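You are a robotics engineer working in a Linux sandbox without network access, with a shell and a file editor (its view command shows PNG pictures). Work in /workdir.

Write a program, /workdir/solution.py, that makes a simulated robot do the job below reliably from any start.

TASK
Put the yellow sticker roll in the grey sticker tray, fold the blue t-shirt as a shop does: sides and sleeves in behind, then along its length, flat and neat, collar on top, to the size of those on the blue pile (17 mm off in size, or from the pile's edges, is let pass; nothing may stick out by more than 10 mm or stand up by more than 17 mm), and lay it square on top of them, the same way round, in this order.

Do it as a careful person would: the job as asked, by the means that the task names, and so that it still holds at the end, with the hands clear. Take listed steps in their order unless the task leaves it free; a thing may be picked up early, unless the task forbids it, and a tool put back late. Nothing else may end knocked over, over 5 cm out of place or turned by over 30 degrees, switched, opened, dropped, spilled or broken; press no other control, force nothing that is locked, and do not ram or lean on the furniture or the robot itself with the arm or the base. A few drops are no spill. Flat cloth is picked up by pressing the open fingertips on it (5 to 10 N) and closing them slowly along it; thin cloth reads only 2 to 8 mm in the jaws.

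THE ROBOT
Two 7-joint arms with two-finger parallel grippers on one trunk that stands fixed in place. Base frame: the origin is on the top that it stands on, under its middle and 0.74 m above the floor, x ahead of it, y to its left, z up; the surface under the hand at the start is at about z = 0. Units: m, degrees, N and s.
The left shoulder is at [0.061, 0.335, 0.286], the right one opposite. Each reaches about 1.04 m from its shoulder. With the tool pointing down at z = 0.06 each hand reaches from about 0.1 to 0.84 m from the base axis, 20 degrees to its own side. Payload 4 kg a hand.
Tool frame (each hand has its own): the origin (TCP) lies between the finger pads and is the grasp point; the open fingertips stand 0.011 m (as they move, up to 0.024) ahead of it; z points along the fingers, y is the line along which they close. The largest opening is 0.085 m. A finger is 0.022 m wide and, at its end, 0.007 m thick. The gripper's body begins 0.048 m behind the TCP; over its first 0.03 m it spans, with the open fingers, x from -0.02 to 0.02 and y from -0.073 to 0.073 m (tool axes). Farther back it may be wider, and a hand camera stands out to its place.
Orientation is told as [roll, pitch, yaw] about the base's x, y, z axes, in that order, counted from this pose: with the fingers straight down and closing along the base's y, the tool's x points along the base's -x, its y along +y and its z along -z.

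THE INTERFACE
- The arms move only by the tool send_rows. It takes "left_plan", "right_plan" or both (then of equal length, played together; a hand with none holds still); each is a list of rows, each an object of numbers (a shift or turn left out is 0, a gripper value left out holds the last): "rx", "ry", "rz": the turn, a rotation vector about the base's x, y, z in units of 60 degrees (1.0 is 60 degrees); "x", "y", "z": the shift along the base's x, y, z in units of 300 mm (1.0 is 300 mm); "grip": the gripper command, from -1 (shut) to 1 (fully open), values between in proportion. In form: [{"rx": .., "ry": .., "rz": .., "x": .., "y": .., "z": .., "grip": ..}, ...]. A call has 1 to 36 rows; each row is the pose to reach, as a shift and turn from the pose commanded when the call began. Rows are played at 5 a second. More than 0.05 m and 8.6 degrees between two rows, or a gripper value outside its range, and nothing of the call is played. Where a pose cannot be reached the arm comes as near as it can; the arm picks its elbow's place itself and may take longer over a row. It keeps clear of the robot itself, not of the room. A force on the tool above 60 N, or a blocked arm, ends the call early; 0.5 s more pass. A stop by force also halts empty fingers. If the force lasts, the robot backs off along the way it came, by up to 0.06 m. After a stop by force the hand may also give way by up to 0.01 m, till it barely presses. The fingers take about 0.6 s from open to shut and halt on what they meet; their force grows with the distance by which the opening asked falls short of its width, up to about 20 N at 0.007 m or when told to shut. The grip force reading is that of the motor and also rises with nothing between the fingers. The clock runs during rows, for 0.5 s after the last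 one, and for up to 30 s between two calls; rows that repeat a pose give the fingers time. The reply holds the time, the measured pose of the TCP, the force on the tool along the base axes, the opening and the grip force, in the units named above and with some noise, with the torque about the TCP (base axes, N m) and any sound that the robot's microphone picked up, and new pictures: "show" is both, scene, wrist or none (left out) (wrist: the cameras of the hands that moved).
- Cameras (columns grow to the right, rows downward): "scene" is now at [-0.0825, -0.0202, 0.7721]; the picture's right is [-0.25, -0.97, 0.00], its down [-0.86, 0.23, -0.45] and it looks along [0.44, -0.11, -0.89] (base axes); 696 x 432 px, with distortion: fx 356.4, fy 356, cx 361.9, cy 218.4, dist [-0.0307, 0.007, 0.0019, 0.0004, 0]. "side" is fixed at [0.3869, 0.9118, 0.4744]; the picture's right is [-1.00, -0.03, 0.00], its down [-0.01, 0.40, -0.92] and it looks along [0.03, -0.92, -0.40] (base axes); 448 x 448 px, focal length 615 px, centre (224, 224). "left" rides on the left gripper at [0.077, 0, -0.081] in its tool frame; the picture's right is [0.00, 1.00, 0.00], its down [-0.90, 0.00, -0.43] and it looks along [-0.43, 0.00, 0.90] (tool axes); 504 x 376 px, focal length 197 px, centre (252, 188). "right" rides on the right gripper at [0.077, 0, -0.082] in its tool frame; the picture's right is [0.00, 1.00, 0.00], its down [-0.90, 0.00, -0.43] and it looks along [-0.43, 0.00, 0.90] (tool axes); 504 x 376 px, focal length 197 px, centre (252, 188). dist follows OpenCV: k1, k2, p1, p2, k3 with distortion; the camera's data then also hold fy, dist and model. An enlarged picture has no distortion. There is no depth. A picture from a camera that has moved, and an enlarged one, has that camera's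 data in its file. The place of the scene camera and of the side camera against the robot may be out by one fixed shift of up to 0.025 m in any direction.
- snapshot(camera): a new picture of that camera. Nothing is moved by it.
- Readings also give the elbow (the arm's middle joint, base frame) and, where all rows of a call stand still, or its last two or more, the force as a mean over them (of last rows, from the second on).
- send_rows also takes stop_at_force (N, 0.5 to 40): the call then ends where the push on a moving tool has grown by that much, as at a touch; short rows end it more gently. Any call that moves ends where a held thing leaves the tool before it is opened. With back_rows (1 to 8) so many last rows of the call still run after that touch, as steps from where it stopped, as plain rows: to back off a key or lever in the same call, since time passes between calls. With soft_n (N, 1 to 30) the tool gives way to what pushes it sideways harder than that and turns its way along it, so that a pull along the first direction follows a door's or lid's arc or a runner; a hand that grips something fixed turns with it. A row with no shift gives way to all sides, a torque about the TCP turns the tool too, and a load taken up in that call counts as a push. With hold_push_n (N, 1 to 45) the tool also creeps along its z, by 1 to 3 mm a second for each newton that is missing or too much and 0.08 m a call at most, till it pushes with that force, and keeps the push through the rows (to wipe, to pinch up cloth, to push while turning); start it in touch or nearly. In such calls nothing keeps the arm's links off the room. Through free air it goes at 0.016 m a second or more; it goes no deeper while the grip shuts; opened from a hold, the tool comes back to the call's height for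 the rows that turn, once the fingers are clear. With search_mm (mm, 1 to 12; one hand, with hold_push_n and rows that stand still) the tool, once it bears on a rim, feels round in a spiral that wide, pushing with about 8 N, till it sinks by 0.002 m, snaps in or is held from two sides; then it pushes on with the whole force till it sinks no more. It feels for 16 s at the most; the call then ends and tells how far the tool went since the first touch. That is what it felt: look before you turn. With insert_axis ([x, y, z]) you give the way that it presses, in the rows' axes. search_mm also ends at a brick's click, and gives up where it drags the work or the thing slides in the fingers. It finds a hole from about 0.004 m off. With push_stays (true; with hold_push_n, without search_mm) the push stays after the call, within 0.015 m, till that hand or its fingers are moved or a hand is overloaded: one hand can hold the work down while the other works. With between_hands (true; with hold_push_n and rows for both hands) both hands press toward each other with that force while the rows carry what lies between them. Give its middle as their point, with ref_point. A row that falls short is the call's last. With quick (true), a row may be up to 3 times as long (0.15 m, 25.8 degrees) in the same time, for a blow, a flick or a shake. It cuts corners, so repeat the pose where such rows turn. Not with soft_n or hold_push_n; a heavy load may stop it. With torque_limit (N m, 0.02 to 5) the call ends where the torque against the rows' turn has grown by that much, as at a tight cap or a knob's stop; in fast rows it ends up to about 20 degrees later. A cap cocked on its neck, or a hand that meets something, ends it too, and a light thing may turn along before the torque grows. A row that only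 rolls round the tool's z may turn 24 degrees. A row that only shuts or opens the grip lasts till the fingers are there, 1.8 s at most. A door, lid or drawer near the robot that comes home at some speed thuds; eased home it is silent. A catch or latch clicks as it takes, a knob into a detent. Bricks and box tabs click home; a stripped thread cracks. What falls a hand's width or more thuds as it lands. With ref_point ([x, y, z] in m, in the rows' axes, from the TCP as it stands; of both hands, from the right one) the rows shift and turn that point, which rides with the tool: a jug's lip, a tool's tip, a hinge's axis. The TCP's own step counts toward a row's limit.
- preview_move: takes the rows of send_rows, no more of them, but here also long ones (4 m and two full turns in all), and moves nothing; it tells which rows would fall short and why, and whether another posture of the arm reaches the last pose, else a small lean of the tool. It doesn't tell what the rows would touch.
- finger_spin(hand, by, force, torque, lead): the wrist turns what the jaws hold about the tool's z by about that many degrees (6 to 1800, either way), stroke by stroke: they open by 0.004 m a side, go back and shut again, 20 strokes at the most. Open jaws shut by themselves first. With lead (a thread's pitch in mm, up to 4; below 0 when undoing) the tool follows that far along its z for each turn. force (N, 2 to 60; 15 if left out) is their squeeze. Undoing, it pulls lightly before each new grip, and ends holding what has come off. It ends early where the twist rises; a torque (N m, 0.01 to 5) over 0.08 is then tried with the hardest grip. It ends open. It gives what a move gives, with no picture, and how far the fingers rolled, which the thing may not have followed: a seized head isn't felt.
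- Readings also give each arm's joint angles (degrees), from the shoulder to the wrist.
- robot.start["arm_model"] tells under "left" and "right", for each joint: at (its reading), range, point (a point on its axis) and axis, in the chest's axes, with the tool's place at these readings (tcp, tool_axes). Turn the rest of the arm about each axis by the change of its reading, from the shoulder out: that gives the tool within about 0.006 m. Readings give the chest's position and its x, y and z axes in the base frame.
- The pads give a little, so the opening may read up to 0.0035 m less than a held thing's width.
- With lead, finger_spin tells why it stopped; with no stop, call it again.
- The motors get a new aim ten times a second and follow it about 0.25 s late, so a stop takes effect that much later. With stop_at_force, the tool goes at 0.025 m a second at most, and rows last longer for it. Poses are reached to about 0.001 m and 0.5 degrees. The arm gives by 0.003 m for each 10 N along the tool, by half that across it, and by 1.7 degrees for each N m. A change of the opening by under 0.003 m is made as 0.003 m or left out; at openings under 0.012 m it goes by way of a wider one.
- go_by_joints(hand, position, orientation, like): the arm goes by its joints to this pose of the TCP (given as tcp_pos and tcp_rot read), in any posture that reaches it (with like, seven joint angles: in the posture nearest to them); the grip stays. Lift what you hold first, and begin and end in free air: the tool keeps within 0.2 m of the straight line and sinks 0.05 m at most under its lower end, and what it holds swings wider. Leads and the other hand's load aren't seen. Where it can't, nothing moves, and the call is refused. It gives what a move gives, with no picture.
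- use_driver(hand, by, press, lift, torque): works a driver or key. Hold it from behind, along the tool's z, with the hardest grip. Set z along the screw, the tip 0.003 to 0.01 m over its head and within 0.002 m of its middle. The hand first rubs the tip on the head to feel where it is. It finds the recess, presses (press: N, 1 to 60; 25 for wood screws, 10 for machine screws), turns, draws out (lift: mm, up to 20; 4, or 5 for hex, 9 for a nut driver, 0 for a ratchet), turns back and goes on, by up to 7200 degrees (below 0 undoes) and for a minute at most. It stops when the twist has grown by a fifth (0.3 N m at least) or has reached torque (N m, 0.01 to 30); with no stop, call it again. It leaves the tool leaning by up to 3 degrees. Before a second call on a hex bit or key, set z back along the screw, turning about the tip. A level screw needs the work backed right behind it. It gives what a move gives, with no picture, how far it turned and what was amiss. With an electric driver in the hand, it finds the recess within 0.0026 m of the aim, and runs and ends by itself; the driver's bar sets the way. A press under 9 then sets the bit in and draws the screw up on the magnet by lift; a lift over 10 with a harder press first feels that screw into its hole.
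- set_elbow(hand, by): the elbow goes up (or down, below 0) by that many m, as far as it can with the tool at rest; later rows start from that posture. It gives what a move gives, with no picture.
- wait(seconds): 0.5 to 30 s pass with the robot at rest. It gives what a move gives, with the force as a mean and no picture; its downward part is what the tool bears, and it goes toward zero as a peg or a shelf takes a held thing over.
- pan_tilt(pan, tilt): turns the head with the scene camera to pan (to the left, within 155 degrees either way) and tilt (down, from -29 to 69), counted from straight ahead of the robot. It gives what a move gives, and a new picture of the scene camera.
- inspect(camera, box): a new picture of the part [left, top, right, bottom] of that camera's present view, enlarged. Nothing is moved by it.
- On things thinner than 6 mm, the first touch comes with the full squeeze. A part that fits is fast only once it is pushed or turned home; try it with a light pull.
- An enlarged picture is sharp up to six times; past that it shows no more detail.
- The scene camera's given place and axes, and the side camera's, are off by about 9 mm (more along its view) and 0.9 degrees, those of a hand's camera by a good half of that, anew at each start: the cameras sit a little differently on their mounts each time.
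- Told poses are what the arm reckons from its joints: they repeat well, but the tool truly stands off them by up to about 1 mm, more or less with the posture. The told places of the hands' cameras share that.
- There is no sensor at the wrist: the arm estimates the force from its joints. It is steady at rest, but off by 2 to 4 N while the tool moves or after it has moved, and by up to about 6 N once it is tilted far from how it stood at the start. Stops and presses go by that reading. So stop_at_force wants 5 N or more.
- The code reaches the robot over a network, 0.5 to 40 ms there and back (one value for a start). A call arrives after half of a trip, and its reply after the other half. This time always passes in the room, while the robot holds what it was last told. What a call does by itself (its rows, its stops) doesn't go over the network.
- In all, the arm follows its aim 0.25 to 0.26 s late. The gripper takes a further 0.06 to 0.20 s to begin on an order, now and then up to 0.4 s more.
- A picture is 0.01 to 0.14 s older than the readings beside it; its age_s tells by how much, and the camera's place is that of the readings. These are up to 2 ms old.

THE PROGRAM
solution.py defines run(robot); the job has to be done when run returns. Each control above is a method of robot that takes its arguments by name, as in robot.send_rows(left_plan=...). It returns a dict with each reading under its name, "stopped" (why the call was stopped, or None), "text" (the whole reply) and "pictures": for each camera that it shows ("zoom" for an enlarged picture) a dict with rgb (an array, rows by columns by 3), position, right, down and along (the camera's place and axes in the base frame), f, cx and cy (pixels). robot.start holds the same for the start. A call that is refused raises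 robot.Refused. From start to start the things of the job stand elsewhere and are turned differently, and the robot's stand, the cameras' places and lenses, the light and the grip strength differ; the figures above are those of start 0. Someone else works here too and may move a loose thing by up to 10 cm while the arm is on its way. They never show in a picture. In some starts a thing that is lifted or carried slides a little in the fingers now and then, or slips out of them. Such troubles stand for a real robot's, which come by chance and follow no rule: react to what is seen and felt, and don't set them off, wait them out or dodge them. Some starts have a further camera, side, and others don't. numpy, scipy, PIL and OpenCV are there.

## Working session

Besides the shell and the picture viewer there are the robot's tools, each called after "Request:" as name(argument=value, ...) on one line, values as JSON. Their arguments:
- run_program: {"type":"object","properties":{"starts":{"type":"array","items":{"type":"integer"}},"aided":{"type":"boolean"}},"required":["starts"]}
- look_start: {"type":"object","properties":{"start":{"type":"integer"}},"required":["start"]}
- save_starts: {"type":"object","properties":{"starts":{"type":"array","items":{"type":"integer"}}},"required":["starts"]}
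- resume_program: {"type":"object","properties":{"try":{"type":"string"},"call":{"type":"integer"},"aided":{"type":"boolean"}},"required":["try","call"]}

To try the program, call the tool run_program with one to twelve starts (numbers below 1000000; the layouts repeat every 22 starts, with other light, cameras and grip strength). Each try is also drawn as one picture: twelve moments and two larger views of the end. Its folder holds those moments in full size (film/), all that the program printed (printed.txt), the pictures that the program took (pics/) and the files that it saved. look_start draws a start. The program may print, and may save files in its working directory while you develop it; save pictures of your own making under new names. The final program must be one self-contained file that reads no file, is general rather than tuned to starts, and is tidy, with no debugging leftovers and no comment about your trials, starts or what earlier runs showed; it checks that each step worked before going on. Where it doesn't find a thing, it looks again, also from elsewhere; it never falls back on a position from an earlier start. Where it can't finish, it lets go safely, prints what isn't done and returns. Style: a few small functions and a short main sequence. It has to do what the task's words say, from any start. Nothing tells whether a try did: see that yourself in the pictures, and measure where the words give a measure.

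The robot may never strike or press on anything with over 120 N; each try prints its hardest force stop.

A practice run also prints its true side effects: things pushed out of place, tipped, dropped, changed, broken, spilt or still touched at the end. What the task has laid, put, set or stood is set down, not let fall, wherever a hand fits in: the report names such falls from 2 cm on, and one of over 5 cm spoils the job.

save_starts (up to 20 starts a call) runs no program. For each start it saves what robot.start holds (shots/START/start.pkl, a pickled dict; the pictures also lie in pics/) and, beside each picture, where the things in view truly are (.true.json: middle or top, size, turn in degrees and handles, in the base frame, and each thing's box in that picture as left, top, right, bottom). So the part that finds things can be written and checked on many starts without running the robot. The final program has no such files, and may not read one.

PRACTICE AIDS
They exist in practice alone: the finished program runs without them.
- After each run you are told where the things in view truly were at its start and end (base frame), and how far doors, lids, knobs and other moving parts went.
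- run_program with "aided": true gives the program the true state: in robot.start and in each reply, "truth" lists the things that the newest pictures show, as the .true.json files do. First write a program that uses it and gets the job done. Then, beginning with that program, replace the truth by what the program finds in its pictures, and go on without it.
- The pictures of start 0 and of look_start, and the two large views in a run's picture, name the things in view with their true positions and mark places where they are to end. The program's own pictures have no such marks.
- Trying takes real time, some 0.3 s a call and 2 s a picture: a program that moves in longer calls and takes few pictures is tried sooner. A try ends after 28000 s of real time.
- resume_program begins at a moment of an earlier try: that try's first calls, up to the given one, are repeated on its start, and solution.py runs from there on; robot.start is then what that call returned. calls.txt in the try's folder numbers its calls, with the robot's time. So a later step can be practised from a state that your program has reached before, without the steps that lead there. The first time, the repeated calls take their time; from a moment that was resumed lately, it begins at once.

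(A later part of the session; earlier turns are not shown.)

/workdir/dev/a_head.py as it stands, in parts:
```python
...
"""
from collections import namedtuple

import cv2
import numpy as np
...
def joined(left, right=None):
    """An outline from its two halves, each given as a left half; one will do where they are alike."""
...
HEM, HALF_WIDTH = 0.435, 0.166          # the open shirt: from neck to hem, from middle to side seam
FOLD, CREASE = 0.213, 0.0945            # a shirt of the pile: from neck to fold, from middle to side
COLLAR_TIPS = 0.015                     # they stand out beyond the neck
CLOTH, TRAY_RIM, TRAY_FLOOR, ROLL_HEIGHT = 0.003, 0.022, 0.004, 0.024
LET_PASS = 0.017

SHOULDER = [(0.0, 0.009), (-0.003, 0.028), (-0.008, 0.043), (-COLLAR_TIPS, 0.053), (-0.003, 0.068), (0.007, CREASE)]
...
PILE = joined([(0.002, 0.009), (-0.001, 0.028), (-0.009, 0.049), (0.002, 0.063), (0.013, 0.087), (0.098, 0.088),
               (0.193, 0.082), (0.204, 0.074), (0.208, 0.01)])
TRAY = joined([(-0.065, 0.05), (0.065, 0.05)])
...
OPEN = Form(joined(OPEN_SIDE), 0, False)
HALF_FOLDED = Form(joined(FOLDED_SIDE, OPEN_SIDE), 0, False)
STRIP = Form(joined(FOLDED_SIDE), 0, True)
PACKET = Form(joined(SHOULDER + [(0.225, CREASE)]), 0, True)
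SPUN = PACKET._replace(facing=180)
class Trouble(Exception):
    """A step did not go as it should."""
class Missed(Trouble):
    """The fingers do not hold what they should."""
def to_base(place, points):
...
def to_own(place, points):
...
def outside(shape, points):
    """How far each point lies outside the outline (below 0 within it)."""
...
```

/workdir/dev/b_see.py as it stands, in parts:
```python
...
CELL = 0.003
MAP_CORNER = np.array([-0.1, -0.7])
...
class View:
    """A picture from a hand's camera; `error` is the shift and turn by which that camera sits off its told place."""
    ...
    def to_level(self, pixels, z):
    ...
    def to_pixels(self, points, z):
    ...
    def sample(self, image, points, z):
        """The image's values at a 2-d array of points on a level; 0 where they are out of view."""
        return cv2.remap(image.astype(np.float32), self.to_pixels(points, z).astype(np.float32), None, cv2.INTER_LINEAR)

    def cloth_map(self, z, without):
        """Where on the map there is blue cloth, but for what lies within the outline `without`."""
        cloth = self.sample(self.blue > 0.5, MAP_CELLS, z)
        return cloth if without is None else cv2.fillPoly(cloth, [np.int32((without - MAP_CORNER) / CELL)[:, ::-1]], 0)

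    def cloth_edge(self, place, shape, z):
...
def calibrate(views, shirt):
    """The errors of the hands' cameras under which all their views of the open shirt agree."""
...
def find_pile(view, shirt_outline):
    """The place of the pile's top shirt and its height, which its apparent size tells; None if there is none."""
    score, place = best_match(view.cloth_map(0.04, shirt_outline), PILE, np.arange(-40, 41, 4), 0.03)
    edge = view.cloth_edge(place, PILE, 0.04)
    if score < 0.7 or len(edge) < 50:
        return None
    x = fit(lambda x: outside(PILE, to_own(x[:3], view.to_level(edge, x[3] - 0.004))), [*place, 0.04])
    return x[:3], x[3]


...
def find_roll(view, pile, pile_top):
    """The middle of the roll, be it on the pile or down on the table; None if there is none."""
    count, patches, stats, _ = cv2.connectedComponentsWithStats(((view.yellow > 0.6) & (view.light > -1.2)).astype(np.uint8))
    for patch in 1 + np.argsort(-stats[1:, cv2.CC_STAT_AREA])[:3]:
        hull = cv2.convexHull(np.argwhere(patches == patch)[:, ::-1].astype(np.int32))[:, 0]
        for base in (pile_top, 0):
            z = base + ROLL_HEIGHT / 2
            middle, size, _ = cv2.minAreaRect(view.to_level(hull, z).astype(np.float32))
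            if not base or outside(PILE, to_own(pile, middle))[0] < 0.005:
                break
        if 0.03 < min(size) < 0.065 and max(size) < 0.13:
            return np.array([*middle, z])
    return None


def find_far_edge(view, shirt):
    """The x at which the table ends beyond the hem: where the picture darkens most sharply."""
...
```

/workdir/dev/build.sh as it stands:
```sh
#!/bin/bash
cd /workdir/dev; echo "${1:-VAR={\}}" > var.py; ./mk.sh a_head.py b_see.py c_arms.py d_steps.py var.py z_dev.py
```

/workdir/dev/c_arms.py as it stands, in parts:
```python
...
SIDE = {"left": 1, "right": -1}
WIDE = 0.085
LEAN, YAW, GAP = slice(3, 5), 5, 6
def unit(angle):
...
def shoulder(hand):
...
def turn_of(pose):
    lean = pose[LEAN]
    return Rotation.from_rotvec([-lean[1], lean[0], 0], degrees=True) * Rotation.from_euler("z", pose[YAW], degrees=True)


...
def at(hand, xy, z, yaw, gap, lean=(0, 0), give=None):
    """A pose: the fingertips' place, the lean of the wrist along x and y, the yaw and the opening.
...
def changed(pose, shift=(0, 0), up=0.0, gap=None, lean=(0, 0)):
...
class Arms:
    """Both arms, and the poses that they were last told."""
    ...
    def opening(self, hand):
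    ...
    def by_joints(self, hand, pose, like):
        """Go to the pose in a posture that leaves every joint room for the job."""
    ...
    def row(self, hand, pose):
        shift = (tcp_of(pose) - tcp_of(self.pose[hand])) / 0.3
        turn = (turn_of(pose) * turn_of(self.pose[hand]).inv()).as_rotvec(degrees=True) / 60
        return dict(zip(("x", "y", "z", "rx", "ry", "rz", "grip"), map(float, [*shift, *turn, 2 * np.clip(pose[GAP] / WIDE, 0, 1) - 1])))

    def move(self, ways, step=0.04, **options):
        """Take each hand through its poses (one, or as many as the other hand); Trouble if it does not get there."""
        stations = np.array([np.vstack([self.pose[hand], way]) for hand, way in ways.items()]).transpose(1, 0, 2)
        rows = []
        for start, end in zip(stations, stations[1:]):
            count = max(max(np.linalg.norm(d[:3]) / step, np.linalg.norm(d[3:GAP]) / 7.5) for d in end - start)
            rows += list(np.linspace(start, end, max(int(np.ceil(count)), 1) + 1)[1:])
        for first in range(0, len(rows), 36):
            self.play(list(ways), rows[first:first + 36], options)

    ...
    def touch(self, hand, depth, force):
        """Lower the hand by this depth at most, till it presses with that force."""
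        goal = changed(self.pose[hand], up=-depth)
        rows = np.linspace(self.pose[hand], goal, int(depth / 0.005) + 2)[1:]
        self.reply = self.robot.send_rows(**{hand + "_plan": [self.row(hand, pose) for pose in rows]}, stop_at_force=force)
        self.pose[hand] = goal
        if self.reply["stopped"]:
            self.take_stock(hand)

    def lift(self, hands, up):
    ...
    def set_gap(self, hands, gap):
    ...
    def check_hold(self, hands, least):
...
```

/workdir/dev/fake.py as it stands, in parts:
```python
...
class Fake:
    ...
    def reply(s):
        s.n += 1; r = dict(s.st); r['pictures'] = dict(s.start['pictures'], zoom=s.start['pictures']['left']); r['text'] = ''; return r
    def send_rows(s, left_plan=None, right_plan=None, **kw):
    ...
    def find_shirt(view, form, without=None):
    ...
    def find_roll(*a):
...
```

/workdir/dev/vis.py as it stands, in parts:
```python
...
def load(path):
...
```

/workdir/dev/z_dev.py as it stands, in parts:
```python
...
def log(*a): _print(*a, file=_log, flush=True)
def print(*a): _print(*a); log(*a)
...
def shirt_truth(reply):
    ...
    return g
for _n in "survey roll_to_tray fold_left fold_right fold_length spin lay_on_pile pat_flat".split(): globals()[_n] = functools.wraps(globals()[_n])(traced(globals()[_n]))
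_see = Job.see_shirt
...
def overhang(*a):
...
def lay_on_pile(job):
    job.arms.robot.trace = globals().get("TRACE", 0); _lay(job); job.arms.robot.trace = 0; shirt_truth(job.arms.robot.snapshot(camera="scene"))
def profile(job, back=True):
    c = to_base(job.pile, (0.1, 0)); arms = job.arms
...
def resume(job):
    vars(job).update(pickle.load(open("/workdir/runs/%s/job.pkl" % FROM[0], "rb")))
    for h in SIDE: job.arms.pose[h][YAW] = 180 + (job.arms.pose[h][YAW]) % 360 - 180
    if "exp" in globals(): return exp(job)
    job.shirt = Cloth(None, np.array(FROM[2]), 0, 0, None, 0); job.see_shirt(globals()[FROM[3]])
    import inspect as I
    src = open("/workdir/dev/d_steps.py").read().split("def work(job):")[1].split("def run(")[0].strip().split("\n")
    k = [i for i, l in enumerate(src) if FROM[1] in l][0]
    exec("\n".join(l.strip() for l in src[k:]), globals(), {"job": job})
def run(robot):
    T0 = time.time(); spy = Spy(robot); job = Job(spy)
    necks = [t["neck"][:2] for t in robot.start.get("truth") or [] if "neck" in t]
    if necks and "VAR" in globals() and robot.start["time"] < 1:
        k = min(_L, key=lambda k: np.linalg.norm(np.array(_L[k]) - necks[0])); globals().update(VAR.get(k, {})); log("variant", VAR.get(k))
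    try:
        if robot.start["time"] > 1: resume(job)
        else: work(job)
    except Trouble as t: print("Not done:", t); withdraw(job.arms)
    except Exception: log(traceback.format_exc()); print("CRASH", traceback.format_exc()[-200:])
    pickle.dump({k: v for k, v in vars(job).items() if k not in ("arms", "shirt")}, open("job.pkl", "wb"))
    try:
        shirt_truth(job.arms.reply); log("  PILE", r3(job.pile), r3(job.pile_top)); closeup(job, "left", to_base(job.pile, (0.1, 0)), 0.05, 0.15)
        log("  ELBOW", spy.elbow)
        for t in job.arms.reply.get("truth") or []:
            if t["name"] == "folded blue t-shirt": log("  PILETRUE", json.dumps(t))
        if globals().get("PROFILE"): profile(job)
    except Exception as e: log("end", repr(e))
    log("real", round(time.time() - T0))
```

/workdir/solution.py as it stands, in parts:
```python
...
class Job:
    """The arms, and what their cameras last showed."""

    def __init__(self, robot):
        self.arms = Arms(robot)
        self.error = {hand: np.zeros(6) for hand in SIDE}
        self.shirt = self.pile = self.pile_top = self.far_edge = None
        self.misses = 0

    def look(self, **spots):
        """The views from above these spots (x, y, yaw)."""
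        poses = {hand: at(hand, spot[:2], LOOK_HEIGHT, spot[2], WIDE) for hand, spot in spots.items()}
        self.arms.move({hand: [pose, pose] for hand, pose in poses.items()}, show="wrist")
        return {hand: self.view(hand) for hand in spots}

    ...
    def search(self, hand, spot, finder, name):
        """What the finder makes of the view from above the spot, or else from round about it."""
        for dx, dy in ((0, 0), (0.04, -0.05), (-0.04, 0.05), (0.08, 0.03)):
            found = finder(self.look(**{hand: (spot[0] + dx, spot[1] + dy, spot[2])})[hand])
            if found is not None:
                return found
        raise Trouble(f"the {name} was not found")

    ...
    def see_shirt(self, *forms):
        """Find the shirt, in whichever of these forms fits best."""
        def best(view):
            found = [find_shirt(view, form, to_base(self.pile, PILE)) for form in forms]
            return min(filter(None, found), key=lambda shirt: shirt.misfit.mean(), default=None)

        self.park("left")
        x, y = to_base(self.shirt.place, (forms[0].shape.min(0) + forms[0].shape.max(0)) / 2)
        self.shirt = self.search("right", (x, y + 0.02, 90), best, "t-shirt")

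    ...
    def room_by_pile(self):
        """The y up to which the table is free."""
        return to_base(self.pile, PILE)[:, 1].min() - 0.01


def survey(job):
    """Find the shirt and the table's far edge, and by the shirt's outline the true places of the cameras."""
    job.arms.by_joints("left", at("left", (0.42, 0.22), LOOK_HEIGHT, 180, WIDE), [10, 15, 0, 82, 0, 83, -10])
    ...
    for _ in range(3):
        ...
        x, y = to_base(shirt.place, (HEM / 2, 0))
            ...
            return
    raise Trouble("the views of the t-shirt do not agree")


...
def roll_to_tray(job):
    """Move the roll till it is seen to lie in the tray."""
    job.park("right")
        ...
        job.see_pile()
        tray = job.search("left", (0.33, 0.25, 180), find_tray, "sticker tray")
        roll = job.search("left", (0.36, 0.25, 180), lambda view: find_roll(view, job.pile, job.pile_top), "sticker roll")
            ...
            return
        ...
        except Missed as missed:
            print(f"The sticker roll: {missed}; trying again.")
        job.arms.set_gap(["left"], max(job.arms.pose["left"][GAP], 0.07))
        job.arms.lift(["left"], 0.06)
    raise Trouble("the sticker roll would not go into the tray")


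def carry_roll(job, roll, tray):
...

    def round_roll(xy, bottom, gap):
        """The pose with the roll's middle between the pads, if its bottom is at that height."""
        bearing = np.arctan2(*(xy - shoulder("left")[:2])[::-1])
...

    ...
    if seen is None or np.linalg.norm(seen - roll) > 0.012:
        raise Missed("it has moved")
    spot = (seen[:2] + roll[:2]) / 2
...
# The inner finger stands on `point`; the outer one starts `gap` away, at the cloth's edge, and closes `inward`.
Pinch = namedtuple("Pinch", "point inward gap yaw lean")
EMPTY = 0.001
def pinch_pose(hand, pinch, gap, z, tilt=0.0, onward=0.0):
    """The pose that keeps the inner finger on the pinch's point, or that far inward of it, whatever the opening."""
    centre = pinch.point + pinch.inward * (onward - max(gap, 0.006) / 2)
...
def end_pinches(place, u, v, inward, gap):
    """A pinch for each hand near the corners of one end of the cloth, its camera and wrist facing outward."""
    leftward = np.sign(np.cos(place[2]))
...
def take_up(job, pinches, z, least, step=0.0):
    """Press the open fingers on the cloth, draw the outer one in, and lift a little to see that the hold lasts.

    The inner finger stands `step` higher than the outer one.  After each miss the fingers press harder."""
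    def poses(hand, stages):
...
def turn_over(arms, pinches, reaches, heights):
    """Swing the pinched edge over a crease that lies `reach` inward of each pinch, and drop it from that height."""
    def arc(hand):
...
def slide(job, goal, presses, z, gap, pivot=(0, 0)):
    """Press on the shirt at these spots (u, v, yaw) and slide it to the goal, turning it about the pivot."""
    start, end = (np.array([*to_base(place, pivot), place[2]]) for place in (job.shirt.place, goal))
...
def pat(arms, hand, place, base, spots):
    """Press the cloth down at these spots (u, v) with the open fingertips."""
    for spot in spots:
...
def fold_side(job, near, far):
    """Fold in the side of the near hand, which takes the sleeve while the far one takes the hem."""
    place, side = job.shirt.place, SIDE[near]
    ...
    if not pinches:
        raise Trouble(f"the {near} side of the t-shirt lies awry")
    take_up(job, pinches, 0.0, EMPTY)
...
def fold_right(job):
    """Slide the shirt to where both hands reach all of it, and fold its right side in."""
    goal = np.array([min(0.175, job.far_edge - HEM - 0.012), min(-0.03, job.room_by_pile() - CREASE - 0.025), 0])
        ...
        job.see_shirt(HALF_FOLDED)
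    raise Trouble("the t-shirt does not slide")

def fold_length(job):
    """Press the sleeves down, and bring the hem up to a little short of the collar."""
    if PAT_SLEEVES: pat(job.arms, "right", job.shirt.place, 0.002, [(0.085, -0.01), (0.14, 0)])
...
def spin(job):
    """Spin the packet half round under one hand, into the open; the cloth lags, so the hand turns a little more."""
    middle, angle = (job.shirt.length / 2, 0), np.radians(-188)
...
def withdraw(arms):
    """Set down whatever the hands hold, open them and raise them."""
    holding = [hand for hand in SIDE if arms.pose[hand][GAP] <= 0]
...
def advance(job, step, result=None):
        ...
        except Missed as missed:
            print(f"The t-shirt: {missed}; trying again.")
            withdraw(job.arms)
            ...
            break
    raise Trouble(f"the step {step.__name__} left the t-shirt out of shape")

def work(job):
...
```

```bash
cd /workdir; cat > dev/t4.py <<'EOF'
import pickle,sys,numpy as np,time
G={}; exec(open('/workdir/dev/a_head.py').read()+open('/workdir/dev/b_see.py').read(),G); globals().update(G)
sets={'ab':'a_left a_right b_left b_right','abc':'a_left a_right b_left b_right c_left','abcd':'a_left a_right b_left b_right c_left d_left','cd':'a_right b_right c_left d_left','abd':'a_left a_right b_left b_right d_left'}
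res={k:[] for k in sets}
for s in range(66,78):
    D=pickle.load(open(f'/workdir/runs/024_start{s}/views.pkl','rb'))
    P=[t for t in D['start'] if t['name']=='folded blue t-shirt' and t['centre'][2]>0.02][0]
    S=[t for t in D['start'] if t['name']=='blue t-shirt'][0]
    hem=np.mean(S['own_corners'][:2],0)[:2]; neck=np.array(S['neck'][:2]); ang=np.arctan2(*(hem-neck)[::-1]); mid=(hem+neck)/2
    pt=np.array([*P['centre'][:2],np.radians(P['yaw']-90)])
    for k,names in sets.items():
        err,place,mis=calibrate([(n[2:],View(D[n])) for n in names.split()],D['guess'])
        row=[*(to_base(place,(HEM/2,0))-mid)*1000]
        for n in ('f_left','e_left','b_left'):
            pile,top=find_pile(View(D[n],err['left']),D['outline'])
            row+=[*to_own(pt,to_base(pile,(0.0995,0)))*1000,(top-0.042)*1000]
        res[k].append(row+[mis*1e4])
np.set_printoptions(linewidth=200,precision=1,suppress=True)
for k,r in res.items():
    r=np.array(r); print(k); 
    if k in('ab','abcd'): print(r)
    print(' mean',r.mean(0)); print(' std ',r.std(0))
EOF
time python3 dev/t4.py
```

```text
ab
[[ 0.3  0.6 -0.1  3.7 -2.6  8.   1.2 -4.1 -3.1  3.7  0.4  6. ]
 [-0.6  0.1  1.9  3.2 -2.9 10.9  0.1 -0.6 -1.4  2.7 -1.8  4.7]
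 [ 0.4 -1.2 -0.9  2.7 -0.2  5.6  0.3  0.5 -3.4  2.9  1.1  4.1]
 [ 0.7 -1.2  2.1  3.8  4.3  7.9  1.5  3.8 -1.2  3.8  5.4  3.9]
 [-0.7  0.1  1.7  1.8 -3.6 10.5 -0.6 -1.5 -1.6  1.3 -2.4  4.6]
 [ 2.   1.2 -0.8  5.1 -3.5  9.1  1.1 -3.9 -3.8  5.2 -1.1  5.1]
 [ 1.3  0.3  0.4  3.8  0.8 10.5  0.9  1.6 -3.   3.9  1.5  5.5]
 [ 0.8 -1.2  1.8  4.1  2.3  8.8  1.1  3.1 -1.6  3.1  3.   3.5]
 [-0.6  0.5  5.   0.8 -9.4  7.8 -3.5 -9.4  1.6 -0.2 -7.   5.6]
 [ 1.1 -2.1  1.2  3.7  3.5  6.9 -0.5  2.1 -1.8  3.8  4.8  3.8]
 [ 0.1  0.5 -1.3  2.9 -1.7  6.8  0.5 -2.6 -4.9  3.1  0.4  4.5]
 [ 0.9 -1.8  0.7  4.   4.3  7.8 -0.3  3.1 -3.2  4.7  5.3  5.4]]
 mean [ 0.5 -0.4  1.   3.3 -0.7  8.4  0.1 -0.7 -2.3  3.2  0.8  4.7]
 std  [0.8 1.  1.6 1.1 3.9 1.6 1.3 3.7 1.6 1.4 3.5 0.8]
abc
 mean [ 0.3 -0.6  0.2  2.5  2.3  7.6  0.7  2.1 -2.9  2.6  3.4  6.2]
 std  [0.8 0.8 1.  0.6 1.9 1.8 1.  1.7 1.  0.7 1.8 1.5]
abcd
[[ 0.5 -0.4 -0.1  1.9  2.8  6.1  1.   1.4 -2.8  2.   4.6  8.7]
 [-0.3 -0.8  1.8  1.2  2.6  8.9 -0.2  3.5 -1.3  1.   2.9  7.2]
 [ 0.1 -1.3 -0.6  1.9  2.2  4.9 -0.1  2.7 -3.   2.2  3.   5.4]
 [ 1.5 -0.8  1.6  2.9  5.4  6.9  1.9  4.9 -1.6  3.   6.3  5.6]
 [-0.7 -1.3  1.6  0.1  2.7  8.8 -0.8  3.7 -1.6 -0.2  2.9  8.5]
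 [ 1.4  0.1 -0.9  2.8  2.6  6.9  1.2  1.8 -3.9  3.   4.   8.6]
 [ 0.9 -0.6  1.1  2.5  4.5  9.3  0.2  4.5 -2.2  2.7  4.6  7.8]
 [ 1.4 -0.9  1.4  2.7  4.2  7.5  1.4  4.9 -1.9  2.   4.6  5. ]
 [-0.1 -0.7  0.3  0.9  2.6  7.4  0.4  1.2 -2.7  1.1  4.4  8. ]
 [ 1.1 -1.6  0.9  3.3  4.8  6.4 -0.3  3.2 -2.   3.4  5.9  5.4]
 [ 0.  -0.9 -1.4  1.3  3.1  5.1  0.5  2.2 -4.8  1.7  4.5  7.6]
 [ 0.7 -1.6  0.8  2.8  6.7  6.6 -0.4  5.3 -3.1  3.8  7.2  6.3]]
 mean [ 0.5 -0.9  0.5  2.   3.7  7.1  0.4  3.3 -2.6  2.2  4.6  7. ]
 std  [0.7 0.5 1.  0.9 1.4 1.3 0.8 1.4 1.  1.1 1.3 1.3]
cd
 mean [ 0.4 -0.4  0.8  2.4  3.8  7.5  0.4  3.5 -2.4  2.2  4.9  4.9]
 std  [0.8 0.6 1.6 0.7 1.6 1.7 0.6 1.5 1.5 1.2 1.5 1.2]
abd
 mean [ 0.7 -0.6 -0.   2.   3.7  7.   0.9  3.1 -3.2  2.1  4.7  5.9]
 std  [0.8 1.  1.8 1.6 1.1 1.4 1.2 1.3 1.7 1.6 1.1 1. ]
real	0m45.712s
user	1m8.276s
sys	0m2.687s
```

```bash
cd /workdir; sed -n 1,32p runs/023_start74/log.txt | cut -c1-130; cat runs/023_start74/printed.txt; ls runs/023_start74 runs/023_start74/film
```

```text
variant {'FOLD_AT': 0.231}
>> survey
1 t=8.0 l [0.42, 0.22, 0.33] F=[-1.0, -2.0, 0.0] w=0.0852 J=[10, 9, -7, 91, 1, 78, -18]
2 t=17.0 r [0.42, -0.15, 0.33] F=[-0.0, 1.0, -1.0] w=0.0852 J=[24, 12, -2, 87, 0, 79, -26]
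3 t=17.9 r [0.42, -0.15, 0.33] F=[-0.0, 1.0, -0.0] w=0.0852 J=[24, 12, -2, 87, 0, 79, -26]
4 t=19.3 l [0.42, 0.2, 0.33] F=[-2.0, -1.0, -2.0] w=0.0852 J=[12, 10, -8, 90, 1, 79, -20] r [0.44, -0.204, 0.331] F=[-1.0, 0.0, -1
5 t=22.5 l [0.4, 0.2, 0.33] F=[2.0, -0.0, -1.0] w=0.0852 J=[20, 7, 0, 94, 0, 78, -110] r [0.401, -0.234, 0.331] F=[-1.0, 0.0, 1.0]
>> roll_to_tray
6 t=24.6 r [0.4, -0.27, 0.27] F=[-1.0, 0.0, 0.0] w=0.0852 J=[16, 7, 7, 105, -1, 67, -53]
7 t=25.7 l [0.47, 0.19, 0.33] F=[1.0, -1.0, -1.0] w=0.0852 J=[19, 16, 1, 82, 0, 80, -108]
8 t=28.9 l [0.329, 0.25, 0.33] F=[0.0, -0.0, 0.0] w=0.0852 J=[10, -3, -4, 105, 0, 78, -15]
9 t=29.9 l [0.36, 0.25, 0.33] F=[1.0, -1.0, -0.0] w=0.0852 J=[10, 0, -4, 101, 0, 78, -14]
10 t=32.2 l [0.524, 0.233, 0.1] F=[-2.0, -0.0, -1.0] w=0.0852 J=[9, 49, -3, 72, 2, 78, -1]
11 t=33.7 l [0.529, 0.234, 0.06] F=[-2.0, 0.0, 4.0] w=0.0524 J=[9, 53, -3, 72, 2, 74, -1]
12 t=35.3 l [0.529, 0.233, 0.061] F=[-0.0, -0.0, 5.0] w=0.0501 J=[9, 53, -3, 72, 2, 74, -1]
13 t=38.2 l [0.204, 0.245, 0.067] F=[-1.0, -1.0, 1.0] w=0.0501 J=[22, 28, -10, 136, 7, 36, -7]
14 t=40.7 l [0.204, 0.245, 0.028] F=[-1.0, -0.0, 2.0] w=0.0501 J=[24, 35, -7, 137, 9, 28, -9]
  !! stopped in row 9 (left hand): the force on the tool changed by as much as was asked; the commanded pose now lies on the row's
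15 t=42.0 l [0.203, 0.246, 0.023] F=[-1.0, -1.0, 1.0] w=0.0705 J=[25, 36, -7, 138, 9, 27, -9]
16 t=42.9 l [0.203, 0.246, 0.084] F=[2.0, 0.0, -1.0] w=0.0705 J=[22, 25, -10, 136, 6, 40, -6]
17 t=47.0 l [0.509, 0.186, 0.33] F=[1.0, 0.0, -0.0] w=0.0852 J=[28, 22, 16, 74, -6, 83, -102]
18 t=50.2 l [0.33, 0.25, 0.33] F=[-0.0, -2.0, -1.0] w=0.0852 J=[22, -3, 5, 105, 0, 78, -16]
19 t=51.2 l [0.361, 0.25, 0.33] F=[-1.0, -1.0, -2.0] w=0.0852 J=[21, 0, 6, 101, 0, 78, -14]
20 t=54.1 l [0.421, 0.24, 0.269] F=[-1.0, -2.0, -0.0] w=0.0852 J=[24, 11, 12, 101, -2, 67, -101]
21 t=56.0 r [0.395, -0.172, 0.33] F=[-0.0, 0.0, -0.0] w=0.0852 J=[30, 8, 6, 93, -1, 78, -114]
  SEEN OPEN [186,-176] -4.6 [0.435, 0.263, 0.0013]
  TRUTH top 0.008 neck [187,-179,2] corners [[257,-436,3],[609,-374,2],[631,-42,2],[291,67,3]] hem [[631,-42,2],[609,-374,2]]
>> fold_left
22 t=59.4 l [0.308, 0.061, 0.143] F=[1.0, -2.0, 1.0] w=0.0260 J=[38, 21, -11, 115, 6, 44, -48]
23 t=63.1 l [0.308, 0.062, 0.026] F=[-0.0, 0.0, 5.0] w=0.0260 J=[41, 36, -7, 121, 10, 22, -52] r [0.592, -0.054, 0.026] F=[-2.0, -
24 t=64.6 l [0.307, 0.052, 0.026] F=[0.0, 0.0, 2.0] w=0.0016 J=[43, 36, -6, 120, 10, 23, -53] r [0.591, -0.065, 0.026] F=[-0.0, 1.
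25 t=65.3 l [0.307, 0.048, 0.038] F=[-0.0, -1.0, -3.0] w=0.0016 J=[43, 35, -7, 119, 9, 25, -53] r [0.59, -0.071, 0.04] F=[-2.0, 1.
runs/023_start74:
calls.txt
film
film.png
job.pkl
log.txt
pics
printed.txt
solution.py

runs/023_start74/film:
00_0s.png
01_22s.png
02_35s.png
03_54s.png
04_71s.png
05_93s.png
06_106s.png
07_125s.png
08_153s.png
09_186s.png
10_201s.png
11_224s.png
```

```bash
cd /workdir/dev; mkdir -p old23; cp a_head.py b_see.py c_arms.py d_steps.py z_dev.py old23/
python3 - <<'EOF'
import re
def sub(path, pairs):
    s = open(path).read()
    for a, b in pairs:
        assert s.count(a) == 1, (path, a, s.count(a))
        s = s.replace(a, b)
    open(path, 'w').write(s)

sub('a_head.py', [
("from collections import namedtuple\n", "from collections import namedtuple\nfrom contextlib import suppress\n"),
("CLOTH, TRAY_RIM, TRAY_FLOOR, ROLL_HEIGHT = 0.003, 0.022, 0.004, 0.024\n", "CLOTH, TRAY_RIM, ROLL_HEIGHT = 0.003, 0.022, 0.024\n"),
("joined(SHOULDER + [(0.225, CREASE)])", "joined(SHOULDER + [(0.23, CREASE)])"),
])
sub('b_see.py', [
('''        return cloth if without is None else cv2.fillPoly(cloth, [np.int32((without - MAP_CORNER) / CELL)[:, ::-1]], 0)
''', '''        if without is not None:
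            cv2.fillPoly(cloth, [np.int32((without - MAP_CORNER) / CELL)[:, ::-1]], 0)
        return cloth
'''),
('''        return cv2.remap(image.astype(np.float32), self.to_pixels(points, z).astype(np.float32), None, cv2.INTER_LINEAR)
''', '''        return cv2.remap(np.float32(image), np.float32(self.to_pixels(points, z)), None, cv2.INTER_LINEAR)
'''),
("view.to_level(edge, x[3] - 0.004)", "view.to_level(edge, x[3] - 0.002)"),
('''    count, patches, stats, _ = cv2.connectedComponentsWithStats(((view.yellow > 0.6) & (view.light > -1.2)).astype(np.uint8))
''', '''    _, patches, stats, _ = cv2.connectedComponentsWithStats(np.uint8((view.yellow > 0.6) & (view.light > -1.2)))
'''),
])
sub('c_arms.py', [
('''    lean = pose[LEAN]
    return Rotation.from_rotvec([-lean[1], lean[0], 0], degrees=True) * Rotation.from_euler("z", pose[YAW], degrees=True)
''', '''    x, y, yaw = np.radians(pose[3:GAP])
    return Rotation.from_rotvec([-y, x, 0]) * Rotation.from_rotvec([0, 0, yaw])
'''),
('''        return dict(zip(("x", "y", "z", "rx", "ry", "rz", "grip"), map(float, [*shift, *turn, 2 * np.clip(pose[GAP] / WIDE, 0, 1) - 1])))
''', '''        grip = 2 * np.clip(pose[GAP] / WIDE, 0, 1) - 1
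        return dict(zip(("x", "y", "z", "rx", "ry", "rz", "grip"), map(float, [*shift, *turn, grip])))
'''),
('''        """Take each hand through its poses (one, or as many as the other hand); Trouble if it does not get there."""
''', '''        """Take each hand to its pose, or through its poses, in step with the other; Trouble if it falls short."""
'''),
('''        rows = np.linspace(self.pose[hand], goal, int(depth / 0.005) + 2)[1:]
        self.reply = self.robot.send_rows(**{hand + "_plan": [self.row(hand, pose) for pose in rows]}, stop_at_force=force)
''', '''        plan = [self.row(hand, pose) for pose in np.linspace(self.pose[hand], goal, int(depth / 0.005) + 2)[1:]]
        self.reply = self.robot.send_rows(**{hand + "_plan": plan}, stop_at_force=force)
'''),
])
EOF
cat > d_steps.py <<'EOF'
# ---------------------------------------------------------------- looking about

LOOK_HEIGHT = 0.32


class Job:
    """The arms, and what their cameras last showed."""

    def __init__(self, robot):
        self.arms = Arms(robot)
        self.error = {hand: np.zeros(6) for hand in SIDE}
        self.shirt = self.pile = self.pile_top = self.far_edge = None
        self.misses = 0

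    def look(self, **spots):
        """The views from above these spots (x, y, yaw)."""
        poses = {hand: at(hand, spot[:2], LOOK_HEIGHT, spot[2], WIDE) for hand, spot in spots.items()}
        self.arms.move({hand: [pose, pose] for hand, pose in poses.items()}, show="wrist")
        return {hand: self.view(hand) for hand in spots}

    def view(self, hand):
        return View(self.arms.reply["pictures"][hand], self.error[hand])

    def search(self, hand, spot, finder, name):
        """What the finder makes of the view from above the spot, or else from round about it."""
        for dx, dy in ((0, 0), (0.04, -0.05), (-0.04, 0.05), (0.08, 0.03)):
            found = finder(self.look(**{hand: (spot[0] + dx, spot[1] + dy, spot[2])})[hand])
            if found is not None:
                return found
        raise Trouble(f"the {name} was not found")

    def park(self, hand):
        xy, yaw = ((0.42, 0.24), 270) if hand == "left" else ((0.40, -0.27), 135)
        self.arms.move({hand: at(hand, xy, 0.26, yaw, WIDE)})

    def see_shirt(self, *forms):
        """Find the shirt, in whichever of these forms fits best."""
        def best(view):
            found = [find_shirt(view, form, to_base(self.pile, PILE)) for form in forms]
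            return min(filter(None, found), key=lambda shirt: shirt.misfit.mean(), default=None)

        self.park("left")
        x, y = to_base(self.shirt.place, (forms[0].shape.min(0) + forms[0].shape.max(0)) / 2)
        self.shirt = self.search("right", (x, y + 0.02, 90), best, "t-shirt")

    def over_pile(self):
        x, y = (0.47, 0.24) if self.pile is None else to_base(self.pile, (FOLD / 2, 0))
        return x, y - 0.05, 270

    def see_pile(self):
        found = self.search("left", self.over_pile(), lambda view: find_pile(view, self.shirt.outline), "pile")
        self.pile, self.pile_top = found

    def room_by_pile(self):
        """The y up to which the table is free."""
        return to_base(self.pile, PILE)[:, 1].min() - 0.01


def survey(job):
    """Find the shirt and the table's far edge, and by the shirt's outline the true places of the cameras."""
    job.arms.by_joints("left", at("left", (0.42, 0.22), LOOK_HEIGHT, 180, WIDE), [10, 15, 0, 82, 0, 83, -10])
    job.arms.by_joints("right", at("right", (0.42, -0.15), LOOK_HEIGHT, 180, WIDE), [25, 18, 0, 80, 0, 82, -25])
    for _ in range(3):
        shirt = job.search("right", (0.42, -0.15, 180), lambda view: find_shirt(view, OPEN), "t-shirt")
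        x, y = to_base(shirt.place, (HEM / 2, 0))
        first = job.look(left=(0.42, 0.2, 180), right=(x + 0.04, y, 180))
        second = job.look(left=(0.40, 0.2, 270), right=(x, y - 0.03, 90))
        job.park("right")
        third = job.look(left=(x, max(y + 0.14, -0.06), 270))
        error, place, misfit = calibrate([*first.items(), *second.items(), *third.items()], shirt.place)
        if misfit < 0.0016:
            job.error, job.shirt = error, shirt._replace(place=place)
            job.far_edge = find_far_edge(second["right"], place)
            return
        job.park("left")
    raise Trouble("the views of the t-shirt do not agree")


# ---------------------------------------------------------------- the sticker roll

def roll_to_tray(job):
    """Move the roll till it is seen to lie in the tray."""
    for _ in range(6):
        job.see_pile()
        tray = job.search("left", (0.33, 0.25, 180), find_tray, "sticker tray")
        roll = job.search("left", (0.36, 0.25, 180), lambda view: find_roll(view, job.pile, job.pile_top), "roll")
        if outside(TRAY, to_own(tray, roll[:2]))[0] < -0.025:
            return
        try:
            carry_roll(job, roll, tray)
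        except Missed as missed:
            print(f"The sticker roll: {missed}; trying again.")
        job.arms.set_gap(["left"], max(job.arms.pose["left"][GAP], 0.07))
        job.arms.lift(["left"], 0.06)
    raise Trouble("the sticker roll would not go into the tray")


def carry_roll(job, roll, tray):
    """Grip the roll, carry it low to the tray and set it down; back where it was if the tray's rim is in the way."""
    arms, base = job.arms, roll[2] - ROLL_HEIGHT / 2
    lean = max(np.linalg.norm(at("left", xy, 0.02, 0, 0)[LEAN]) for xy in (roll[:2], tray[:2])) + 3

    def round_roll(xy, bottom, gap):
        """The pose with the roll's middle between the pads, if its bottom is at that height."""
        bearing = np.arctan2(*(xy - shoulder("left")[:2])[::-1])
        tips = xy - 0.004 * np.sin(np.radians(lean)) * unit(bearing)
        return at("left", tips, bottom + 0.008, 180 + np.degrees(bearing), gap, lean * unit(bearing))

    arms.move({"left": [round_roll(roll[:2], base + 0.05, WIDE)] * 2}, show="wrist")
    seen = find_roll(job.view("left"), job.pile, job.pile_top)
    if seen is None or np.linalg.norm(seen - roll) > 0.012:
        raise Missed("it has moved")
    spot = (seen[:2] + roll[:2]) / 2
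    arms.move({"left": [round_roll(spot, base, gap) for gap in (0.08, 0.065, 0.052)]}, step=0.025)
    arms.set_gap(["left"], -0.052)
    arms.check_hold(["left"], 0.015)
    clear = max(base + 0.007, TRAY_RIM + 0.012)
    way = [round_roll(xy, z, -0.052) for xy, z in ((spot, base), (spot, clear), (tray[:2], clear))]
    arms.move({"left": way[1:]}, step=0.03)
    arms.check_hold(["left"], 0.015)
    arms.touch("left", clear + 0.004, 7)
    if way[-1][2] - arms.pose["left"][2] < clear - 0.015:
        arms.move({"left": way[::-1]}, step=0.03)


# ---------------------------------------------------------------- handling cloth

# The inner finger stands on `point`; the outer one starts `gap` away, at the cloth's edge, and closes `inward`.
Pinch = namedtuple("Pinch", "point inward gap yaw lean")
EMPTY = 0.001


def pinch_pose(hand, pinch, gap, z, tilt=0.0, onward=0.0):
    """The pose that keeps the inner finger on the pinch's point, or that far inward of it, whatever the opening."""
    centre = pinch.point + pinch.inward * (onward - max(gap, 0.006) / 2)
    across = np.array([-pinch.inward[1], pinch.inward[0]])
    pose = at(hand, centre, z, pinch.yaw, gap, pinch.lean - tilt * pinch.inward, give=across)
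    return changed(pose, up=0.008 * abs(np.sin(np.radians(pose[LEAN] @ across))))


def end_pinches(place, u, v, inward, gap):
    """A pinch for each hand near the corners of one end of the cloth, its camera and wrist facing outward."""
    leftward = np.sign(np.cos(place[2]))
    across = leftward * unit(place[2] + np.pi / 2)
    yaw = np.degrees(np.arctan2(across[1], across[0]))
    return {hand: Pinch(to_base(place, (u, side * leftward * v)), inward * unit(place[2]), gap,
                        yaw + 90 + 90 * side, 4 * side * across) for hand, side in reversed(SIDE.items())}


def take_up(job, pinches, z, least, step=0.0):
    """Press the open fingers on the cloth, draw the outer one in, and lift a little to see that the hold lasts.

    The inner finger stands `step` higher than the outer one.  After each miss the fingers press harder."""
    def pose(hand, gap, up):
        tilt = np.degrees(step / (max(gap, 0.018) + 0.007))
        return pinch_pose(hand, pinches[hand], gap, z + up - 0.0006 * job.misses, tilt)

    arms, first = job.arms, next(iter(pinches))
    gaps = {hand: pinch.gap for hand, pinch in pinches.items()}
    arms.move({first: pose(first, gaps[first], 0.12)})
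    arms.move({hand: [pose(hand, gaps[hand], up) for up in (0.07, 0.02, 0.008, 0)] for hand in gaps})
    arms.move({hand: [pose(hand, gap, 0) for gap in (*np.linspace(gaps[hand], 0.014, 5)[1:], 0)] for hand in gaps})
    arms.check_hold(pinches, least)
    arms.move({hand: changed(arms.pose[hand], 0.004 * pinch.inward, 0.015) for hand, pinch in pinches.items()})
    arms.check_hold(pinches, least)


def let_go(arms, pinches):
    """Open in the air, so that the pinched edge drops flat, and leave inward, the way that cannot hook it."""
    arms.set_gap(pinches, 0.022)
    arms.move({hand: [changed(arms.pose[hand], pinch.inward * far, up, 0.045, -pinch.inward * lean)
                      for far, up, lean in ((0.014, 0, 0), (0.035, 0.008, 5), (0.04, 0.05, 14))]
               for hand, pinch in pinches.items()})


def turn_over(arms, pinches, reaches, heights):
    """Swing the pinched edge over a crease that lies `reach` inward of each pinch, and drop it from that height."""
    def pose(hand, t):
        reach, height = reaches[hand], heights[hand]
        span = reach + np.sqrt(reach ** 2 - (height - 0.012) ** 2) - 0.003
        z = 0.003 + 0.7 * reach * np.sin(np.pi * t) + (height - 0.003) * t
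        return pinch_pose(hand, pinches[hand], 0, z, onward=span * t)

    stages = np.linspace(0, 1, 3 + int(max(reaches.values()) / 0.013))[2:]
    arms.move({hand: [pose(hand, t) for t in stages] for hand in pinches})
    let_go(arms, pinches)


def slide(job, goal, presses, z, gap, pivot=(0, 0)):
    """Press on the shirt at these spots (u, v, yaw) and slide it to the goal, turning it about the pivot."""
    start, end = (np.array([*to_base(place, pivot), place[2]]) for place in (job.shirt.place, goal))

    def pose(hand, place, up):
        *spot, yaw = presses[hand]
        return at(hand, to_base(place, np.subtract(spot, pivot)), z + up, yaw + np.degrees(place[2]), gap)

    job.arms.move({hand: [pose(hand, start, up) for up in (0.07, 0.02, 0.008, 0, 0)] for hand in presses})
    job.arms.move({hand: [pose(hand, end, 0)] * 2 for hand in presses}, step=0.018)
    job.arms.lift(presses, 0.07)
    job.shirt = job.shirt._replace(place=goal)


def pat(arms, hand, place, base, spots):
    """Press the cloth down at these spots (u, v) with the open fingertips."""
    for spot in spots:
        pose = at(hand, to_base(place, spot), base + 0.02, 180 + np.degrees(place[2]), 0.04)
        arms.move({hand: [changed(pose, up=0.04), pose]})
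        arms.touch(hand, 0.022, 6)
        arms.move({hand: changed(pose, up=0.04)})


def withdraw(arms):
    """Set down whatever the hands hold, open them and raise them."""
    holding = [hand for hand in SIDE if arms.pose[hand][GAP] <= 0]
    if holding:
        arms.move({hand: changed(arms.pose[hand], up=min(0.08 - arms.pose[hand][2], 0)) for hand in holding})
        for hand in holding:
            if arms.pose[hand][2] > 0.025:
                arms.touch(hand, arms.pose[hand][2] - 0.01, 7)
        arms.set_gap(holding, 0.07 if max(map(arms.opening, holding)) > 0.02 else 0.03)
    arms.move({hand: changed(arms.pose[hand], up=max(0.1 - arms.pose[hand][2], 0)) for hand in SIDE})


# ---------------------------------------------------------------- the shirt

# Where a side is pinched (u, v), how wide, and from what height it is dropped.
SLEEVE_PINCH, SIDE_PINCH = (0.102, 0.234, 0.026, 0.035), (0.395, 0.139, 0.030, 0.024)
FOLD_AT = 0.232         # past the middle, as the hem creeps towards the collar when the packet is laid over
DROP = 0.05             # the fingers' height over the pile when they let the collar end go


def fold_side(job, near, far):
    """Fold in the side of the near hand, which takes the sleeve while the far one takes the hem."""
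    place, side = job.shirt.place, SIDE[near]
    inward, yaw = unit(place[2] - side * np.pi / 2), 180 + np.degrees(place[2])
    pinches, reaches, heights = {}, {}, {}
    for hand, (u, v, gap, height) in ((near, SLEEVE_PINCH), (far, SIDE_PINCH)):
        point = to_base(place, (u, side * v))
        if outside(job.shirt.outline, point)[0] < 0:
            pinches[hand] = Pinch(point, inward, gap, yaw, np.zeros(2))
            reaches[hand], heights[hand] = v - CREASE, height
    if not pinches:
        raise Trouble(f"the {near} side of the t-shirt lies awry")
    take_up(job, pinches, 0.0, EMPTY)
    turn_over(job.arms, pinches, reaches, heights)


def fold_left(job):
    fold_side(job, "left", "right")


def fold_right(job):
    """Slide the shirt to where both hands reach all of it, and fold its right side in."""
    goal = np.array([min(0.175, job.far_edge - HEM - 0.012), min(-0.03, job.room_by_pile() - CREASE - 0.025), 0])
    for _ in range(3):
        if (abs(job.shirt.place - goal) < (0.015, 0.02, 0.08)).all():
            return fold_side(job, "right", "left")
        job.arms.move({"right": at("right", to_base(job.shirt.place, (0.36, 0.05)), 0.15, 180, 0.02)})
        slide(job, goal, {"left": (0.09, 0.06, 180), "right": (0.33, 0.05, 180)}, 0.002, 0.02)
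        job.see_shirt(HALF_FOLDED)
    raise Trouble("the t-shirt does not slide")


def fold_length(job):
    """Press the sleeves down, and bring the hem up to a little short of the collar."""
    strip, u = job.shirt, job.shirt.length - 0.03
    pat(job.arms, "right", strip.place, 0.002, [(0.085, -0.01), (0.14, 0)])
    pinches = end_pinches(strip.place, u, strip.half_width - 0.025, -1, strip.length - u + 0.004)
    take_up(job, pinches, 0.0005, EMPTY)
    turn_over(job.arms, pinches, dict.fromkeys(SIDE, u - FOLD_AT - 0.003), dict.fromkeys(SIDE, 0.04))


def spin(job):
    """Spin the packet half round under one hand, into the open; the cloth lags, so the hand turns a little more."""
    middle, angle = (job.shirt.length / 2, 0), np.radians(-188)
    centre = (0.40, min(-0.06, job.room_by_pile() - 0.17))
    job.park("right")
    slide(job, np.array([*(centre - middle[0] * unit(angle)), angle]), {"left": (*middle, 270)}, 0.006, 0.08, middle)


def lay_on_pile(job):
    """Pinch the packet through its collar end and the hem that lies on it, raise it, and lay it over the pile."""
    job.see_pile()
    packet = job.shirt
    hem = 2 * packet.length + 0.012 - HEM
    u, v = np.clip(hem + 0.018, 0.04, 0.075), packet.half_width - 0.022
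    pinches = end_pinches(packet.place, u, v, 1, u + 0.004)
    take_up(job, pinches, 0.0025, 0.003, step=0.005)
    length = packet.length - u + 0.008
    hang(job.arms, pinches, length + job.pile_top + 0.028)
    lay_over(job.arms, end_pinches(job.pile, (FOLD + packet.length) / 2 + 0.03, v, -1, 0), length, job.pile_top)
    job.park("right")


def hang(arms, pinches, height):
    """Raise the pinched end in an arc, till the rest hangs under it."""
    arms.move({hand: [pinch_pose(hand, pinch, 0, height * np.sin(a), 11 * np.cos(a), 0.1 * (1 - np.cos(a)))
                      for a in np.linspace(0, np.pi / 2, 12)[1:]] for hand, pinch in pinches.items()})
    arms.check_hold(pinches, EMPTY)


def lay_over(arms, landing, length, top):
    """Lower what hangs by this length onto the landing, draw it out inward from there till it is taut, and let go."""
    def pose(hand, t):
        along, up = (abs(f(t * np.pi / 2)) ** 1.15 for f in (np.sin, np.cos))
        return pinch_pose(hand, landing[hand], 0, top + DROP + (length - DROP) * up, -25 * (1 - t), span * along)

    span = np.sqrt(length ** 2 - (DROP - 0.018) ** 2) + 0.01
    arms.move({hand: [changed(pose(hand, 0), up=0.025), pose(hand, 0)] for hand in landing}, step=0.03)
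    arms.check_hold(landing, EMPTY)
    arms.move({hand: [pose(hand, t) for t in np.linspace(0, 1, 12)[1:]] for hand in landing})
    let_go(arms, landing)


def advance(job, step, result=None):
    """Do a step on the shirt, again if the fingers miss, till it is seen to have the resulting form."""
    before = job.shirt.form
    for job.misses in range(4):
        try:
            step(job)
            if result is None:
                return
        except Missed as missed:
            print(f"The t-shirt: {missed}; trying again.")
            withdraw(job.arms)
        job.see_shirt(*filter(None, (result, before)))
        neat = np.percentile(job.shirt.misfit, 98) < 0.02
        if neat and job.shirt.form is result:
            return
        if not neat and before.measured:
            break
    raise Trouble(f"the step {step.__name__} left the t-shirt out of shape")


# ---------------------------------------------------------------- the job

def fold_shirt(job):
    job.see_shirt(OPEN)
    advance(job, fold_left, HALF_FOLDED)
    advance(job, fold_right, STRIP)
    advance(job, fold_length, PACKET)


def stack_shirt(job):
    advance(job, spin, SPUN)
    advance(job, lay_on_pile)
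    pat(job.arms, "left", job.pile, job.pile_top, [(u, v) for u in (0.185, 0.135, 0.085, 0.035) for v in (-0.05, 0.05)])
    beyond = overhang(job.look(left=job.over_pile())["left"], job.pile, job.pile_top).max()
    if beyond > LET_PASS:
        raise Trouble(f"the t-shirt stands out {1000 * beyond:.0f} mm beyond the pile")


def run(robot):
    job = Job(robot)
    to_do = [(survey, "looking over the table"), (roll_to_tray, "putting the sticker roll in its tray"),
             (fold_shirt, "folding the t-shirt"), (stack_shirt, "laying it square on the pile")]
    try:
        while to_do:
            to_do[0][0](job)
            to_do.pop(0)
    except (Trouble, robot.Refused) as trouble:
        print(f"Stopped, as {trouble}.  Not done: {', '.join(name for _, name in to_do)}.")
        with suppress(Trouble, robot.Refused):
            withdraw(job.arms)
EOF
python3 - <<'EOF'
s=open('/workdir/dev/z_dev.py').read()
s=s.replace('"survey roll_to_tray fold_left fold_right fold_length spin lay_on_pile pat_flat"','"survey roll_to_tray fold_left fold_right fold_length spin lay_on_pile"')
s=s.replace('''shirt_truth(job.arms.robot.snapshot(camera="scene"))\n''','''shirt_truth(job.arms.robot.snapshot(camera="scene")); log(">> pat_flat")\nlay_on_pile.__name__ = "lay_on_pile"\n''')
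s=s.replace('''def run(robot):\n    T0''','''def work(job):\n    survey(job); roll_to_tray(job); fold_shirt(job); stack_shirt(job)\ndef run(robot):\n    T0''')
s=s.replace('''open("/workdir/dev/d_steps.py").read().split("def work(job):")[1].split("def run(")[0].strip().split("\\n")''','''open("/workdir/dev/d_steps.py").read().split("def fold_shirt(job):")[1].split("    if beyond")[0].replace("def stack_shirt(job):", "").strip().split("\\n")''')
open('/workdir/dev/z_dev.py','w').write(s)
EOF
cd /workdir; dev/build.sh 'VAR={}; PROFILE=0'; python3 dev/fake.py 0; tail -5 /tmp/fake/log.txt | cut -c1-200; cat dev/a_head.py dev/b_see.py dev/c_arms.py dev/d_steps.py | awk 'length>120' 
```

```text
ok
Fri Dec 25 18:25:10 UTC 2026
dry run 0 calls 107 time 201
  PILE [0.41, 0.28, 0.05] 0.042
  ELBOW (-0.26, 1)
  PILETRUE {"name": "folded blue t-shirt", "centre": [0.513, 0.246, 0.031], "size": [0.189, 0.229, 0.021], "yaw": 95.0, "tilt": 0, "foot_top_z": [0.021, 0.042], "box": [157, 122, 238, 204]}
  PILETRUE {"name": "folded blue t-shirt", "centre": [0.511, 0.251, 0.01], "size": [0.189, 0.229, 0.021], "yaw": 93.0, "tilt": 0, "foot_top_z": [-0.002, 0.022], "box": [162, 129, 236, 207]}
real 0
```

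```bash
cd /workdir; python3 - <<'EOF'
s=open('dev/d_steps.py').read()
a=s.index('    def pose(hand, t):\n        along, up'); b=s.index('    arms.check_hold(landing, EMPTY)')
s=s[:a]+'''    def pose(hand, t, up=0.0):
        along, high = (abs(f(t * np.pi / 2)) ** 1.15 for f in (np.sin, np.cos))
        return pinch_pose(hand, landing[hand], 0, top + DROP + (length - DROP) * high + up, -25 * (1 - t), span * along)

    span = np.sqrt(length ** 2 - (DROP - 0.018) ** 2) + 0.01
    arms.move({hand: [pose(hand, 0, 0.025), pose(hand, 0)] for hand in landing}, step=0.03)
'''+s[b:]
open('dev/d_steps.py','w').write(s)
EOF
dev/build.sh 'VAR={}; PROFILE=0'; python3 dev/fake.py 0
```

```text
ok
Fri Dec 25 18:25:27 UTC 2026
dry run 0 calls 107 time 201
```

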